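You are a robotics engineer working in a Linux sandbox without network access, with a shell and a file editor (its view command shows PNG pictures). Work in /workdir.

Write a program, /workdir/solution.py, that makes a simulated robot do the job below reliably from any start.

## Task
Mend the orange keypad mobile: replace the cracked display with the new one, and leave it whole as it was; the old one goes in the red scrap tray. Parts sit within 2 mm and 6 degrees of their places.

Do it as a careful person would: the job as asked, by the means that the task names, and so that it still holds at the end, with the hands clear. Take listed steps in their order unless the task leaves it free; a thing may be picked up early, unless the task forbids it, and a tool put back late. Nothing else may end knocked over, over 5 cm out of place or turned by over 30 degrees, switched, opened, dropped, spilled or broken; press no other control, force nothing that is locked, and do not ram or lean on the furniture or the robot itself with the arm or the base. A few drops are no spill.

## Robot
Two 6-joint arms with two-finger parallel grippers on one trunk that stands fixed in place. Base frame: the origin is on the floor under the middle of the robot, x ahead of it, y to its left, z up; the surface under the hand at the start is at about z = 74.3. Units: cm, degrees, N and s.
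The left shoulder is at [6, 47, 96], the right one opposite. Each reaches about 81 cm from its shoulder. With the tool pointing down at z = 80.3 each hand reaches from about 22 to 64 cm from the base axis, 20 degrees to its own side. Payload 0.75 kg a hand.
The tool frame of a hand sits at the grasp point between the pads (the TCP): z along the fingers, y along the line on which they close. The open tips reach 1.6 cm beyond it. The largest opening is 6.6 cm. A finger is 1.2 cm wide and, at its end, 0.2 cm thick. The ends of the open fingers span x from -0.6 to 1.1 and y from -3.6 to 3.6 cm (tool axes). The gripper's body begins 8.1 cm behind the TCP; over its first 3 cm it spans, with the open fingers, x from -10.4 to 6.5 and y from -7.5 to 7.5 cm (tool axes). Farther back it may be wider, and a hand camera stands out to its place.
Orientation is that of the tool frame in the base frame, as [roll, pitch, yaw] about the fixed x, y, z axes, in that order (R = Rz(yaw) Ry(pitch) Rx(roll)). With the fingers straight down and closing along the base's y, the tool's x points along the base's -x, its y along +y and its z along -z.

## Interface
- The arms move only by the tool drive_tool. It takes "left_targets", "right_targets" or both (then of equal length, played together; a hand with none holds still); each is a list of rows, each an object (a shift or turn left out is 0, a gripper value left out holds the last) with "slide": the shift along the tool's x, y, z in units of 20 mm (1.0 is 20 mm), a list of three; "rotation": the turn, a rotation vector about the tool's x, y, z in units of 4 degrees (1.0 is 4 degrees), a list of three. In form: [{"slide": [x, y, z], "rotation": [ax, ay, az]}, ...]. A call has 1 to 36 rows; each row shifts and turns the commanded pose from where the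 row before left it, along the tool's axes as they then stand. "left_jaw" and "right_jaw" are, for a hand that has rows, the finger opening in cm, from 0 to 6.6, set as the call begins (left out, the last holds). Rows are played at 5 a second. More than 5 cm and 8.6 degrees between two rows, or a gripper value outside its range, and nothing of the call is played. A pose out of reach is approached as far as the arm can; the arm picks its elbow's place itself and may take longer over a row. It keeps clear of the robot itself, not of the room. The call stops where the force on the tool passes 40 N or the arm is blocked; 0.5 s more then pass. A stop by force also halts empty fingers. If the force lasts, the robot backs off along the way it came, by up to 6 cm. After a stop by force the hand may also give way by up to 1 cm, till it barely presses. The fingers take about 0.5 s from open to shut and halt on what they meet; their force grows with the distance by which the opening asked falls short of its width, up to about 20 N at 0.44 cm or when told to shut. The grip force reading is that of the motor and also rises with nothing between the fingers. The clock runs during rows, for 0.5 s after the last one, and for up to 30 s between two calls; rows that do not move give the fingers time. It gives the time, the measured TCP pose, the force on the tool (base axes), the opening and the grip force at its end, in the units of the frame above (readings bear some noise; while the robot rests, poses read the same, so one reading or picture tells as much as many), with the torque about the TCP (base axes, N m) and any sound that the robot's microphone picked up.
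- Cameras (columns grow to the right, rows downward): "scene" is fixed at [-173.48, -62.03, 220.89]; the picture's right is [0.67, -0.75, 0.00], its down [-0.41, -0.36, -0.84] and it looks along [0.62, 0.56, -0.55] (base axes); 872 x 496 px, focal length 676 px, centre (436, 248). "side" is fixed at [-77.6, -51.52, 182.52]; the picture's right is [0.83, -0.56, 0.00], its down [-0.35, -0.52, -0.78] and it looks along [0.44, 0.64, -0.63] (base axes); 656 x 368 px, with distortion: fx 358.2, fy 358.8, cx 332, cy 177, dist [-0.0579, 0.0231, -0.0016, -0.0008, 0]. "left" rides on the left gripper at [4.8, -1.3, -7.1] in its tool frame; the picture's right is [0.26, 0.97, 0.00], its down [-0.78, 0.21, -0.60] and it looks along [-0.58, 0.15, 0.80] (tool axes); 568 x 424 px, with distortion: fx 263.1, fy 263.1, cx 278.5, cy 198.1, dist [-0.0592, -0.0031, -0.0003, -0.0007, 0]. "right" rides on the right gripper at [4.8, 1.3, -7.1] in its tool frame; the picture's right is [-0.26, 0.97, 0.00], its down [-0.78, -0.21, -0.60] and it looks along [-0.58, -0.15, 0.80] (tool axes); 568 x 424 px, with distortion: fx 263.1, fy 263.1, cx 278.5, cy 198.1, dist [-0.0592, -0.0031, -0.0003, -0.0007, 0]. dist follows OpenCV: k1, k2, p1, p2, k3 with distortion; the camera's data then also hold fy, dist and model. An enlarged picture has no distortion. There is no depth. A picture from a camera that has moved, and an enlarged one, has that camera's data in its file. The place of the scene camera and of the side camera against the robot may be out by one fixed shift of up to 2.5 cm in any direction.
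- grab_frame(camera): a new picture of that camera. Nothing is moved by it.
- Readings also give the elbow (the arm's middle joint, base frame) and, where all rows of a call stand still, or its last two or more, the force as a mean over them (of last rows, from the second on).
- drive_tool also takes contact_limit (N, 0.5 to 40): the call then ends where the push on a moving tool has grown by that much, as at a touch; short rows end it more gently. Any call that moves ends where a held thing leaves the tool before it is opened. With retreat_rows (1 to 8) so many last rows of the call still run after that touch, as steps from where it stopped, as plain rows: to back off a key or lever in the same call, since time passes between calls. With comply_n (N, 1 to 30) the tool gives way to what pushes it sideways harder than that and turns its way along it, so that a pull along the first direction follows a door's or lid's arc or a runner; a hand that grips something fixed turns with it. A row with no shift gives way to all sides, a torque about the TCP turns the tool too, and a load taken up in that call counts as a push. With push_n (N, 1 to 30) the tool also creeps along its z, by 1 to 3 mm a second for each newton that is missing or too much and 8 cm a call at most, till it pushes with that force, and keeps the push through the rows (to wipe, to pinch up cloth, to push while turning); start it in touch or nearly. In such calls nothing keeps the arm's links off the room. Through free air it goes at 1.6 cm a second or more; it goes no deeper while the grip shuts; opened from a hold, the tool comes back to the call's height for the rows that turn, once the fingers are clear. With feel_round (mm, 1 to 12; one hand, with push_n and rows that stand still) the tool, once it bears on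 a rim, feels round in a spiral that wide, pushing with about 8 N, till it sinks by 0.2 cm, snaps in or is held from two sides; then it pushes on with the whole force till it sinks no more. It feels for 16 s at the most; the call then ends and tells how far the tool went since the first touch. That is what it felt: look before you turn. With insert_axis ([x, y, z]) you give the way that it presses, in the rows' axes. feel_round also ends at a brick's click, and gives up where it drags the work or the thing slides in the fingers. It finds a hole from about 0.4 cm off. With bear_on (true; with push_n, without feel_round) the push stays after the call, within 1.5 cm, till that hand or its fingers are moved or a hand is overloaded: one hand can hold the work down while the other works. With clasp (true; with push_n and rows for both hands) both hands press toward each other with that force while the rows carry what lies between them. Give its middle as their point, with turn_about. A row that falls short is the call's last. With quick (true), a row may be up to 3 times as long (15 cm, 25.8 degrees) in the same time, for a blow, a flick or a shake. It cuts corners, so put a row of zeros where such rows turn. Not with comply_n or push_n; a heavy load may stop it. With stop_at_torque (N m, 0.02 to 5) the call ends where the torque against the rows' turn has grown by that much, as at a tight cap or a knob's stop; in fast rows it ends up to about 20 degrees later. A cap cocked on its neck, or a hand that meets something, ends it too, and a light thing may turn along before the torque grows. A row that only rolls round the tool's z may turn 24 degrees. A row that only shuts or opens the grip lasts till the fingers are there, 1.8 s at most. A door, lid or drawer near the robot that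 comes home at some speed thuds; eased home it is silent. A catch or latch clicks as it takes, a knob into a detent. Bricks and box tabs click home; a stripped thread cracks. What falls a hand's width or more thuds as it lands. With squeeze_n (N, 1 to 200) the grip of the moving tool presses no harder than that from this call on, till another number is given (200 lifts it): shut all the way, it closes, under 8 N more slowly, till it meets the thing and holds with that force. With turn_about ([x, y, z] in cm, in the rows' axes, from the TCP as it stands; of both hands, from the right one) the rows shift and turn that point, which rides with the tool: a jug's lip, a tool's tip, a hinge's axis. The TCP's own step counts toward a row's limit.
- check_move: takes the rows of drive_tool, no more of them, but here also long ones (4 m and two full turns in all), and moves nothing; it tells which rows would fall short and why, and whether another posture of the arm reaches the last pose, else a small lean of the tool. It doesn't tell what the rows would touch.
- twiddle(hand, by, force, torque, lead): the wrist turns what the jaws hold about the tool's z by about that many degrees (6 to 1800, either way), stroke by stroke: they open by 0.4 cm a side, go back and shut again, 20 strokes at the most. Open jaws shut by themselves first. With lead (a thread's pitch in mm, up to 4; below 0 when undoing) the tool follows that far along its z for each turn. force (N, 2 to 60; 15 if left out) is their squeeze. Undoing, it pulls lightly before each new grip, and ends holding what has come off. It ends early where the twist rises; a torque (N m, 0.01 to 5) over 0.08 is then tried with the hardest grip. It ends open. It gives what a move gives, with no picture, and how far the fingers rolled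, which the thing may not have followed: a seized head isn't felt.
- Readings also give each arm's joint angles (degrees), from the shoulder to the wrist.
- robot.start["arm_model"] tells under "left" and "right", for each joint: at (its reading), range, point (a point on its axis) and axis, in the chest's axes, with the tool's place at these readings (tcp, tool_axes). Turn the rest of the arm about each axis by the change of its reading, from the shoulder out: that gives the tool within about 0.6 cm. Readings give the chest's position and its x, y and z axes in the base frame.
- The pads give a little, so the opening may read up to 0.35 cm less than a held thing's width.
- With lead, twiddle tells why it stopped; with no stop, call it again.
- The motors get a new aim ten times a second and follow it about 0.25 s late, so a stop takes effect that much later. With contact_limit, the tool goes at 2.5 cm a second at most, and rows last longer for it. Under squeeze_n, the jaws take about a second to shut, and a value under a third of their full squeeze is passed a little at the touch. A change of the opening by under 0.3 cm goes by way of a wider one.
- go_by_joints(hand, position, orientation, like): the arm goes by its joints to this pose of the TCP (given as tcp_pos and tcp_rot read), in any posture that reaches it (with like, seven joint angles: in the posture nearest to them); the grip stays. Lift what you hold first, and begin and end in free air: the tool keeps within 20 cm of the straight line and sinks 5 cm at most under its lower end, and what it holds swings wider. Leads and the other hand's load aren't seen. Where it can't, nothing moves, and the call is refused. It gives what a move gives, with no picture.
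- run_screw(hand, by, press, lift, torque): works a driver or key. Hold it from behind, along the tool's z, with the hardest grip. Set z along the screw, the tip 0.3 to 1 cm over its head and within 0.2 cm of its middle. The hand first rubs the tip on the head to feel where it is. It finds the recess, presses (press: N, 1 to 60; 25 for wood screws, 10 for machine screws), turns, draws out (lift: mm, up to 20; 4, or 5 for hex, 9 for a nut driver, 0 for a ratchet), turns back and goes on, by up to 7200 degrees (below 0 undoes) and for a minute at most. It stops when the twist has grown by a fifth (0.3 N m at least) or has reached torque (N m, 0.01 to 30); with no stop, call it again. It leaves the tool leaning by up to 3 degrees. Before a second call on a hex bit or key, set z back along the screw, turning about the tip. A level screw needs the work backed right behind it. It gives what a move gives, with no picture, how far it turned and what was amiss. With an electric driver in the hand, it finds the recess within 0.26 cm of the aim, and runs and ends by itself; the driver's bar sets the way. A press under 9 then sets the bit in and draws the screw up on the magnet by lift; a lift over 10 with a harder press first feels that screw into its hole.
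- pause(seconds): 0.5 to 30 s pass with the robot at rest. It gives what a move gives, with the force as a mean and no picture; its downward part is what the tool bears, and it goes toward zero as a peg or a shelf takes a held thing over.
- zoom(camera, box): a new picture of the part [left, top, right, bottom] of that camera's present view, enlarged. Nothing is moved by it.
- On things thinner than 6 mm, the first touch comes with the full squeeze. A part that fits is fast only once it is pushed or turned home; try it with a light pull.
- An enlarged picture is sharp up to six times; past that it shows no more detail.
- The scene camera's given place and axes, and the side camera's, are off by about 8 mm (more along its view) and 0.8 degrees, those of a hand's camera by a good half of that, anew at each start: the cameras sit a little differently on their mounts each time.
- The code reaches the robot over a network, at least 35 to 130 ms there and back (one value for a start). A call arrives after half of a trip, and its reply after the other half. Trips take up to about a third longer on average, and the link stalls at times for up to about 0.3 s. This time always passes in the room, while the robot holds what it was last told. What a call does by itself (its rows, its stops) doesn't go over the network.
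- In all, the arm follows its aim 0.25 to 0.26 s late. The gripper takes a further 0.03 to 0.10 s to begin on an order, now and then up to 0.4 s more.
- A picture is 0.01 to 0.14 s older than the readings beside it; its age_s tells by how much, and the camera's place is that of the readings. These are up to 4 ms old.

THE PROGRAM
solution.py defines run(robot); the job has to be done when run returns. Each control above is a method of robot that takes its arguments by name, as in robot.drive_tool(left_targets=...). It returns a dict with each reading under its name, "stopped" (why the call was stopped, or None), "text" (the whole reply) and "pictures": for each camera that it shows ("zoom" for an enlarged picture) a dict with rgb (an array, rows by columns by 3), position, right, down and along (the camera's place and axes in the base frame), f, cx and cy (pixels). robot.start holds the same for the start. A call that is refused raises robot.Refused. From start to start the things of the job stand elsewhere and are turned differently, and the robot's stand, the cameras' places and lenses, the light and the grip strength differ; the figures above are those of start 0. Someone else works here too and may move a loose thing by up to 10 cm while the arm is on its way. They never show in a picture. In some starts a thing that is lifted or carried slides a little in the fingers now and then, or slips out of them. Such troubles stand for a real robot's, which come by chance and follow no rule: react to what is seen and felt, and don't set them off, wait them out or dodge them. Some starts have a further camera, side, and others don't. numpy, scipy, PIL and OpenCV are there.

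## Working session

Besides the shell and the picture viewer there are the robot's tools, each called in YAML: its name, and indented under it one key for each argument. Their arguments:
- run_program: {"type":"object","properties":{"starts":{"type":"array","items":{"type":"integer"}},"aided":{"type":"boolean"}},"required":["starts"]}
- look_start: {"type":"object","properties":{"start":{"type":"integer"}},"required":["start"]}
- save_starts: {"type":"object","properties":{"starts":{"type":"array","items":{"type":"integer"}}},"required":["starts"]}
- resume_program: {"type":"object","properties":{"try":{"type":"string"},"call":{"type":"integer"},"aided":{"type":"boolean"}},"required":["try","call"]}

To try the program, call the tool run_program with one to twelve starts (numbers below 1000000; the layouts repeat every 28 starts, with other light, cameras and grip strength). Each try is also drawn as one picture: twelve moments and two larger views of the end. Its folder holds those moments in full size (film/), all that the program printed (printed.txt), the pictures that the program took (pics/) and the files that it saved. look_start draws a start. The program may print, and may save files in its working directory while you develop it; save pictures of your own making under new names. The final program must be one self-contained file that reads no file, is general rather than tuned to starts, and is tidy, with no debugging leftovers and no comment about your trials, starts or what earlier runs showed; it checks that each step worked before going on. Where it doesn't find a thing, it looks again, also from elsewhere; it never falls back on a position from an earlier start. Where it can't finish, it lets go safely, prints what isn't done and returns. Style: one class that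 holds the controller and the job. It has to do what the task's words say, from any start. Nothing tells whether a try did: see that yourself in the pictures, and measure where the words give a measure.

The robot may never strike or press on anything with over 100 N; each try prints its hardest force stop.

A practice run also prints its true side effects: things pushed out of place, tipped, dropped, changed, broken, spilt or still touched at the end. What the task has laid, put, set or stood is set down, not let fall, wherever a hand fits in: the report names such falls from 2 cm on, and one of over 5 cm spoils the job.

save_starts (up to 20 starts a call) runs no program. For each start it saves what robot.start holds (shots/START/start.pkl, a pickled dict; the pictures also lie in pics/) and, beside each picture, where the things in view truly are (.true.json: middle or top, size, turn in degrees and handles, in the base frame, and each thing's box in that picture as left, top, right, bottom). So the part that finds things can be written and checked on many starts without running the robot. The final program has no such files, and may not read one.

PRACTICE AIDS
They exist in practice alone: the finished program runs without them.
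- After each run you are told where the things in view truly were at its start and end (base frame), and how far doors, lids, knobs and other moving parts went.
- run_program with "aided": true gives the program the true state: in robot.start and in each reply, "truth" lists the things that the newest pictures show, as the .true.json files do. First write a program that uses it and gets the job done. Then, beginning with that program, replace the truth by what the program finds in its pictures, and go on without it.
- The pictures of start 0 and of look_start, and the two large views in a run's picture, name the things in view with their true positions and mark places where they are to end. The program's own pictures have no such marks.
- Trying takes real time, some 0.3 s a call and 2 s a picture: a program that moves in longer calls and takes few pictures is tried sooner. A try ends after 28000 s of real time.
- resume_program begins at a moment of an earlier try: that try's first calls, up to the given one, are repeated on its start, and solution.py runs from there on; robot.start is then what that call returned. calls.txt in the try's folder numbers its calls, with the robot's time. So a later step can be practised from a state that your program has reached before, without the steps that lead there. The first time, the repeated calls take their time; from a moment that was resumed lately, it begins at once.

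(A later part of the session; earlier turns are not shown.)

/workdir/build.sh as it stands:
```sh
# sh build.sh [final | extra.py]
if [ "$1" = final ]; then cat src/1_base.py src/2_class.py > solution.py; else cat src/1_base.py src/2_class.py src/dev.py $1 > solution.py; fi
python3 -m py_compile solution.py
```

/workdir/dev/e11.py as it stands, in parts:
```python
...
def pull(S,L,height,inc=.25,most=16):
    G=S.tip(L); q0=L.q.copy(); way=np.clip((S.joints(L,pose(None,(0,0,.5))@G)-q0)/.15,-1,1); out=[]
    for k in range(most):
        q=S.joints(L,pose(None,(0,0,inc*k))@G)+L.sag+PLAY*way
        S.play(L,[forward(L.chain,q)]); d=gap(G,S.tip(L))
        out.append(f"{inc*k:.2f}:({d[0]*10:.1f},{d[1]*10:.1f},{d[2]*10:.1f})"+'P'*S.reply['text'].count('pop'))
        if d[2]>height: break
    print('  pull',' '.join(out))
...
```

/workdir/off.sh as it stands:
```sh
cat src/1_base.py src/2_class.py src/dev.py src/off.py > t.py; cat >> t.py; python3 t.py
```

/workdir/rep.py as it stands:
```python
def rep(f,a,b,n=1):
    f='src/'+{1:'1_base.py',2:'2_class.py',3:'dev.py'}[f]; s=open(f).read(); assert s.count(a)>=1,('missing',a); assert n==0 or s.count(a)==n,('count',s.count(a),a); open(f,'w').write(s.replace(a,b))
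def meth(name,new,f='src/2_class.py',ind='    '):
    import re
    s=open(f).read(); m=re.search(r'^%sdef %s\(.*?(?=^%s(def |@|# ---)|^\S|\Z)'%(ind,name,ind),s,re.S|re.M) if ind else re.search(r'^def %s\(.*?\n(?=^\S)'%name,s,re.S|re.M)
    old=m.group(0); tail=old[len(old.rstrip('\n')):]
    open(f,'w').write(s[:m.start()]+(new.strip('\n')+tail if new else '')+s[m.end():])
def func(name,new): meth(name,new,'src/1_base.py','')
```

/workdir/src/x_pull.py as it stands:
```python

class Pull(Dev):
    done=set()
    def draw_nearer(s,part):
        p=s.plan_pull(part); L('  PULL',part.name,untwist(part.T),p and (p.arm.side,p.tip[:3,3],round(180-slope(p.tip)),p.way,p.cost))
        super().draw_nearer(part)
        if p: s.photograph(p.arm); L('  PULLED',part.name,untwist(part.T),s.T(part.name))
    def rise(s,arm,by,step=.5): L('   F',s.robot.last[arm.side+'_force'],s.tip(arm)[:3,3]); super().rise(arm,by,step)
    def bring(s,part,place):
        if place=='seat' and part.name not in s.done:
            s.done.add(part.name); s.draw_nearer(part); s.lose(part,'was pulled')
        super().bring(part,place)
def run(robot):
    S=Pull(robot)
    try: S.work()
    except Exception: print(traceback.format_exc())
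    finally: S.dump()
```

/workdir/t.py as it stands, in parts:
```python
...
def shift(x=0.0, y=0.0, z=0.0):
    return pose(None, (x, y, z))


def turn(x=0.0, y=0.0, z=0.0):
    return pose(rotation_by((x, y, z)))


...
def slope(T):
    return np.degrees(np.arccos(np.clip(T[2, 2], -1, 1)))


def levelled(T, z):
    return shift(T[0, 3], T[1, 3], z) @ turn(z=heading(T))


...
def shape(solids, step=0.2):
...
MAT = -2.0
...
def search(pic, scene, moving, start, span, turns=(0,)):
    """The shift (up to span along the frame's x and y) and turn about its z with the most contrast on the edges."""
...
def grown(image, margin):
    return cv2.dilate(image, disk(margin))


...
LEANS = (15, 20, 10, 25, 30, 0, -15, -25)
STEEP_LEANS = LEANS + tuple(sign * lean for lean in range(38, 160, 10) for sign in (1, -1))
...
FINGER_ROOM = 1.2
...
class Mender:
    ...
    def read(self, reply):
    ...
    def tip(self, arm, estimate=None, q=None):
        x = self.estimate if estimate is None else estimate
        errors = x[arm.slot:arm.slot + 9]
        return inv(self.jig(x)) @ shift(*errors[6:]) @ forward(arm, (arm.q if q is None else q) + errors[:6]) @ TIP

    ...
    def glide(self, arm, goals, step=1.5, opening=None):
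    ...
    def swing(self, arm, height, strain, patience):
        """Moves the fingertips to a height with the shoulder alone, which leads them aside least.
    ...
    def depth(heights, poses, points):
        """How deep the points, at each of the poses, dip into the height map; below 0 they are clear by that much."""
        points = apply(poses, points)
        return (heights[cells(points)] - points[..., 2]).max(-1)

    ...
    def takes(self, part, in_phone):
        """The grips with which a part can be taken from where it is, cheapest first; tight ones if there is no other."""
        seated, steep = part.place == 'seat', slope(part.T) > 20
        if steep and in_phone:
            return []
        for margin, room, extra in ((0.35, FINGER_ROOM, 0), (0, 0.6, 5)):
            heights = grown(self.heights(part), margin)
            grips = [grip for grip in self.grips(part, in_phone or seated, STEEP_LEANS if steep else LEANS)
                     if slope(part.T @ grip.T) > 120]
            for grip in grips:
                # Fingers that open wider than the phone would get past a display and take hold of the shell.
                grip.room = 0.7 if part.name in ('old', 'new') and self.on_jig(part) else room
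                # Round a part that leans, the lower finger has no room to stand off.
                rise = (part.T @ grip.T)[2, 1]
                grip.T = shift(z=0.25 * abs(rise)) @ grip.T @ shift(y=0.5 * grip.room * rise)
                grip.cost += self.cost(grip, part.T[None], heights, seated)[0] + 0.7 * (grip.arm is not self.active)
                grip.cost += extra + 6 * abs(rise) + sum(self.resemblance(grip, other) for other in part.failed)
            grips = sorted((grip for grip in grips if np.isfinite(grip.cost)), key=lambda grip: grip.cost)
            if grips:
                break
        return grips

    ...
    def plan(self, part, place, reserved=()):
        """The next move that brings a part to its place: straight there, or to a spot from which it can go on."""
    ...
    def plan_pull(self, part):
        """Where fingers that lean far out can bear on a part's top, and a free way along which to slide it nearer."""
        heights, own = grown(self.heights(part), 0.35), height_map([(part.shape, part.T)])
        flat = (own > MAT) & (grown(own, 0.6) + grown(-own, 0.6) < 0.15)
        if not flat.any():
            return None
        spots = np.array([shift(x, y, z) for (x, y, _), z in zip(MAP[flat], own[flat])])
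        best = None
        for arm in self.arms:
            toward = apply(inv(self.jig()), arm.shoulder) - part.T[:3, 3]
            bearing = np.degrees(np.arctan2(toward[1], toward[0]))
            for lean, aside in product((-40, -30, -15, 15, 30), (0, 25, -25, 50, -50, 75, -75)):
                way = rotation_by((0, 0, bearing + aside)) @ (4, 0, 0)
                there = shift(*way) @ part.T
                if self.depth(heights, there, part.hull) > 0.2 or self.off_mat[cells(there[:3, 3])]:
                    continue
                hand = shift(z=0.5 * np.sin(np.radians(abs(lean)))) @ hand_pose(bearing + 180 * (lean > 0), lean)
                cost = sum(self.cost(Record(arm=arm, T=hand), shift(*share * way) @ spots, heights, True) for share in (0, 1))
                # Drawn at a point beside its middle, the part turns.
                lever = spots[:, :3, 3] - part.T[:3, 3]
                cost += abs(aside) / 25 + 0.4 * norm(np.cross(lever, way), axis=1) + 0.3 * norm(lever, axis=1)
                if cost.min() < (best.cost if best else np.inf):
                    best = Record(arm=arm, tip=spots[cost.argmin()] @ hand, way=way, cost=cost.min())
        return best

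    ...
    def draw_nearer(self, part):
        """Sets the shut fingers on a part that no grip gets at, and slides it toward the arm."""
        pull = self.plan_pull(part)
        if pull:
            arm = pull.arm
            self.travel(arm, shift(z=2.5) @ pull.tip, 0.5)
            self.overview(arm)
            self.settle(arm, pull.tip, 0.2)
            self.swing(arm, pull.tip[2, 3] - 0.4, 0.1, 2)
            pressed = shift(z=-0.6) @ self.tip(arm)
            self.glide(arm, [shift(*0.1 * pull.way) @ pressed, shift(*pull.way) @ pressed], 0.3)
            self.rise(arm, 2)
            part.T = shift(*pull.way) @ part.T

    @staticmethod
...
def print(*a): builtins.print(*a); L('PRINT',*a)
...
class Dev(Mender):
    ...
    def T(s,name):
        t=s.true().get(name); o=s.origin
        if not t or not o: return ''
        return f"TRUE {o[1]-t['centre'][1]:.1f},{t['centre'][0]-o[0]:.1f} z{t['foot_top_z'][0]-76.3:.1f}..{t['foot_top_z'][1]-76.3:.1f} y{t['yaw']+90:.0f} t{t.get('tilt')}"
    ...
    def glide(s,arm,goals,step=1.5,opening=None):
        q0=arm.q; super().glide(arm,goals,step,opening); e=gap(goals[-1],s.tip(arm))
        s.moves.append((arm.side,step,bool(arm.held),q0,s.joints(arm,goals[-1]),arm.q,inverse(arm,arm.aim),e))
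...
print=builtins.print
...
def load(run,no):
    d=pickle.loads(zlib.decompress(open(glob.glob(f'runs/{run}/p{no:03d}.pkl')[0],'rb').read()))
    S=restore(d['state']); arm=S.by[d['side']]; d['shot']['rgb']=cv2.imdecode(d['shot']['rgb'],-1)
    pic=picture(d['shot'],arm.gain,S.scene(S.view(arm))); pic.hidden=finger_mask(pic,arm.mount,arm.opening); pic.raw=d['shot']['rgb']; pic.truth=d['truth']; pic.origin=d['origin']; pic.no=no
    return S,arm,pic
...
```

```bash
cd /workdir && python3 - <<'E'
from rep import *
rep(2,"""            self.swing(arm, pull.tip[2, 3] - 0.4, 0.1, 2)
            pressed = shift(z=-0.6) @ self.tip(arm)
            self.glide(arm, [shift(*0.1 * pull.way) @ pressed, shift(*pull.way) @ pressed], 0.3)
            self.rise(arm, 2)
            part.T = shift(*pull.way) @ part.T
""","""            if self.swing(arm, pull.tip[2, 3] - 0.5, 0.1, 2) > 0.2:
                pressed = shift(z=-1.4) @ self.tip(arm)
                self.glide(arm, [shift(*0.15 * pull.way) @ pressed, shift(*pull.way) @ pressed], 0.3)
                part.T = shift(*pull.way) @ part.T
            self.rise(arm, 2)
""")
rep(2,"""        if not flat.any():
            return None
""","""        # A narrow part would tip over.
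        if not flat.any() or part.shape.high[:2].min() < 1.5:
            return None
""")
rep(2,"""        for margin, room, extra in ((0.35, FINGER_ROOM, 0), (0, 0.6, 5)):
            heights = grown(self.heights(part), margin)
            grips = [grip for grip in self.grips(part, in_phone or seated, STEEP_LEANS if steep else LEANS)
                     if slope(part.T @ grip.T) > 120]
""","""        for margin, room, extra in ((0.35, FINGER_ROOM, 0), (0, 0.6, 5)):
            heights, narrow = grown(self.heights(part), margin), in_phone or seated
            leans = STEEP_LEANS if steep or extra and not narrow else LEANS
            grips = [grip for grip in self.grips(part, narrow, leans) if slope(part.T @ grip.T) > 120]
""")
rep(2,'''cheapest first; tight ones if there is no other."""''','''cheapest first.

        Tight and far leaning ones are tried only if there is no other.
        """''')
E
sed -i "s/part.name not in s.done:/part.name not in s.done and part.name not in ('camera','speaker'):/" src/x_pull.py
sh build.sh; cat > dev/reach.py <<'E'
import re
for run in RUNS:
    log=open(f'runs/{run}/log.txt').read()
    for name in NAMES:
        k=log.rindex(f'== pick {name} from'); no=int(re.search(r'p(\d+) ',log[k:])[1])
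        S,arm,pic=load(run,no); part=S.parts[name]; T0=part.T; rng=np.random.default_rng(1); res=[]; bad=[]
        H=grown(S.heights(part),.5)
        for i in range(400):
            a=rng.uniform(0,2*np.pi); T=shift(*rng.uniform(4,10)*np.array([np.cos(a),np.sin(a)]))@levelled(T0,MAT)@turn(z=rng.uniform(-20,20))
            if S.depth(H,T,part.hull)>.1: continue
            part.T,part.place=T,'loose'; r='-'
            for k in range(3):
                if S.plan(part,'seat'): r=str(k); break
                p=S.plan_pull(part)
                if not p: break
                part.T=shift(*p.way)@part.T
            res.append(r)
            if r=='-': bad.append(T[:2,3].round(0).tolist())
            if len(res)>=14: break
        print(run,S.estimate[:2].round(),name,T0[:2,3].round(),''.join(res),bad[:4])
E
(echo "RUNS=['042_start202','042_start201','042_start196','038_start22','038_start19']; NAMES=['new','board','camera','speaker','battery','frame']"; cat dev/reach.py) | sh off.sh; sh build.sh src/x_pull.py
```

```text
042_start202 [45.  9.] new [14.  6.] 00000000000000 []
042_start202 [45.  9.] board [-2.  9.] 10010000000000 []
042_start202 [45.  9.] camera [5. 0.] 00000000000000 []
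042_start202 [45.  9.] speaker [3. 0.] 00000000000000 []
042_start202 [45.  9.] battery [-3.  0.] 00000000000000 []
042_start202 [45.  9.] frame [0. 0.] 00000000 []
042_start201 [50.  9.] new [10. -8.] 00000000000000 []
042_start201 [50.  9.] board [-6.  8.] 01001000000000 []
042_start201 [50.  9.] camera [-11.  -3.] 00000000000000 []
042_start201 [50.  9.] speaker [-11.   0.] 00000000000000 []
042_start201 [50.  9.] battery [  9. -16.] 00000000000000 []
042_start201 [50.  9.] frame [ -3. -16.] 00000000000000 []
042_start196 [45.  4.] new [16.  6.] 00000000000000 []
042_start196 [45.  4.] board [-5.  8.] 01000000100000 []
042_start196 [45.  4.] camera [9. 6.] 00000000000000 []
042_start196 [45.  4.] speaker [11. -1.] 00000000000000 []
042_start196 [45.  4.] battery [10. -8.] 00000000000000 []
042_start196 [45.  4.] frame [  3. -17.] 00000000000000 []
038_start22 [50. -6.] new [20. -3.] 00000000000000 []
038_start22 [50. -6.] board [14. 10.] 00000000000000 []
038_start22 [50. -6.] camera [11. -4.] 00000000000000 []
038_start22 [50. -6.] speaker [11.  0.] 00000000000000 []
038_start22 [50. -6.] battery [-10.  -8.] 00000000000000 []
038_start22 [50. -6.] frame [  4. -16.] 00000000000000 []
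038_start19 [45. -1.] new [20.  8.] 00000000000000 []
038_start19 [45. -1.] board [17. -4.] 00000000000000 []
038_start19 [45. -1.] camera [11.  2.] 00000000000000 []
038_start19 [45. -1.] speaker [  8. -11.] 00000000000000 []
038_start19 [45. -1.] battery [-9.  8.] 00000000000000 []
038_start19 [45. -1.] frame [ -1. -16.] 00000000000000 []
```

run_program:
  starts: [202]
  aided: true

```text
start 202: the program ran to its end; ended at 764 s after 688 calls; force stops 0; side effects: none; picture: runs/044_start202/film.png
truly, at the start (base frame, cm): new display middle [51.0, -4.9, 74.6], turned -113.0 degrees; front shell middle [45.0, 9.0, 76.9], turned -90.0 degrees; grey middle frame middle [45.0, 9.0, 77.3], turned -90.0 degrees; orange back cover middle [45.0, 9.0, 78.2], turned -90.0 degrees; red scrap tray top [32.0, -11.0, 74.7], turned -93.0 degrees; red scrap tray middle [32.0, -11.0, 75.5], turned -93.0 degrees; white spray pump middle [28.5, -29.3, 78.7], turned -90.0 degrees; yellow cloth middle [46.0, -32.5, 75.5]; phone repair leaflet middle [71.7, 3.3, 87.3], turned -87.0 degrees
truly, at the end (base frame, cm): new display middle [45.0, 5.8, 76.9], turned -90.0 degrees; blue main board middle [45.0, 9.0, 77.4], turned -90.0 degrees; green phone battery middle [45.0, 11.8, 77.8], turned -90.0 degrees; black speaker box middle [44.9, 5.6, 77.8], turned -90.0 degrees; camera module middle [44.9, 3.8, 77.8], turned -90.0 degrees; front shell middle [45.0, 9.0, 76.9], turned -90.0 degrees; grey middle frame middle [45.0, 9.0, 77.3], turned -90.0 degrees; orange back cover middle [45.0, 9.0, 78.2], turned -90.0 degrees; cracked display middle [31.9, -10.9, 75.0], turned -93.0 degrees; red scrap tray top [31.9, -11.0, 74.7], turned -93.0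 degrees; white spray pump middle [28.5, -29.3, 78.7], turned -90.0 degrees; yellow cloth middle [46.0, -32.5, 75.5]; red scrap tray middle [31.9, -11.0, 75.5], turned -93.0 degrees
Trying again: the new display was pulled.
Trying again: the main board was pulled.
Trying again: the middle frame was pulled.
Trying again: the battery was pulled.
Trying again: the back cover was pulled.
The new display is in, the phone is closed and the cracked display lies in the tray.
```

```bash
cd /workdir && ls runs | tail -12 && awk '/ PULL /{f=1} f{print} /was pulled/{f=0}' runs/044_start202/log.txt | grep -v -e aim -e fix | sed 's/  */ /g; s/array//g; s/np.float64//g' | cut -c1-170 | head -90
```

```text
041_start46
041_start50
042_start196
042_start197
042_start198
042_start199
042_start200
042_start201
042_start202
042_start203
043_start202
044_start202
 PULL new [ 13.82 6. -1.99 0.1 0.31 -23.09] ('right', ([13.75, 6. , -1.31]), 15, ([ 2.74, -2.91, 0. ]), (1.0611025994146122))
 settle 2 [-0.05 0.08 -0.28 -0.13 -0.33 0.13]
 F [-1.9, -3.5, 3.7] [13.75 6.03 -1.87]
 PULLED new [ 13.82 6. -1.99 0.1 0.31 -23.09] TRUE 9.6,9.0 z-2.0..-1.5 y-25 t0
PRINT Trying again: the new display was pulled.
 PULL board [-1.49 8.55 -2.03 0.05 0.29 0.11] ('left', ([-2. , 8.25, -1.77]), 15, ([-3.54, -1.87, 0. ]), (1.3986008356611557))
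 settle 3 [-0.09 -0.12 0. -0.42 0.37 -0.06]
 F [6.6, -6.2, 4.4] [-4.56 6.36 -1.79]
 PULLED board [-5.03 6.68 -2.03 0.05 0.29 0.11] TRUE -2.0,8.1 z-2.0..-1.6 y0 t0
PRINT Trying again: the main board was pulled.
 PULL frame [ -3.73 -16.12 -2.06 -0.12 -0.01 0.22] ('left', ([ -0.5 , -14. , -0.78]), 15, ([-3.3 , -2.26, 0. ]), (3.2288244286266305))
 settle 6 [ 0.14 0.02 0.17 0.3 -0.23 0.31]
 F [6.1, -5.5, 3.6] [ -3.11 -15.68 -1.13]
 PULLED frame [ -7.04 -18.38 -2.06 -0.12 -0.01 0.22] TRUE -4.6,-16.6 z-2.0..-0.6 y1 t0
PRINT Trying again: the middle frame was pulled.
 PULL battery [ 9.57 -7.97 -2.06 -0.34 1.02 -0.15] ('left', ([ 9.5 , -8. , -0.87]), 15, ([-0.46, -3.97, 0. ]), (4.017772403097742))
 settle 8 [-0.14 -0.08 0.1 -0.52 0.1 0.12]
 F [1.1, -2.6, -0.1] [ 9.23 -12.05 -1.24]
 PULLED battery [ 9.12 -11.95 -2.06 -0.34 1.02 -0.15] TRUE 9.6,-8.2 z-2.0..-1.0 y1 t0
PRINT Trying again: the battery was pulled.
 PULL cover [-1.22 -8.69 -2.08 0.05 0.23 -0.01] ('left', ([-1.25, -8.75, -1.03]), 15, ([-3.07, -2.56, 0. ]), (1.7656328744179415))
 settle 6 [-0.01 0.08 0.13 0.36 -0.12 0.21]
 F [5.8, -6.7, 7.8] [ -3.49 -10.53 -0.84]
 PULLED cover [ -4.29 -11.25 -2.08 0.05 0.23 -0.01] TRUE -0.9,-8.9 z-2.0..-1.1 y0 t0
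PRINT Trying again: the back cover was pulled.
```

```bash
cd /workdir && cat build.sh && wc -l src/*.py && cat src/x_pull.py
```

```text
# sh build.sh [final | extra.py]
if [ "$1" = final ]; then cat src/1_base.py src/2_class.py > solution.py; else cat src/1_base.py src/2_class.py src/dev.py $1 > solution.py; fi
python3 -m py_compile solution.py
   706 src/1_base.py
  1323 src/2_class.py
   112 src/dev.py
    50 src/off.py
    25 src/x_drop.py
    37 src/x_edge.py
    19 src/x_hold.py
    17 src/x_pull.py
     4 src/x_survey.py
    52 src/x_tumble.py
  2345 total

class Pull(Dev):
    done=set()
    def draw_nearer(s,part):
        p=s.plan_pull(part); L('  PULL',part.name,untwist(part.T),p and (p.arm.side,p.tip[:3,3],round(180-slope(p.tip)),p.way,p.cost))
        super().draw_nearer(part)
        if p: s.photograph(p.arm); L('  PULLED',part.name,untwist(part.T),s.T(part.name))
    def rise(s,arm,by,step=.5): L('   F',s.robot.last[arm.side+'_force'],s.tip(arm)[:3,3]); super().rise(arm,by,step)
    def bring(s,part,place):
        if place=='seat' and part.name not in s.done and part.name not in ('camera','speaker'):
            s.done.add(part.name); s.draw_nearer(part); s.lose(part,'was pulled')
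        super().bring(part,place)
def run(robot):
    S=Pull(robot)
    try: S.work()
    except Exception: print(traceback.format_exc())
    finally: S.dump()
```

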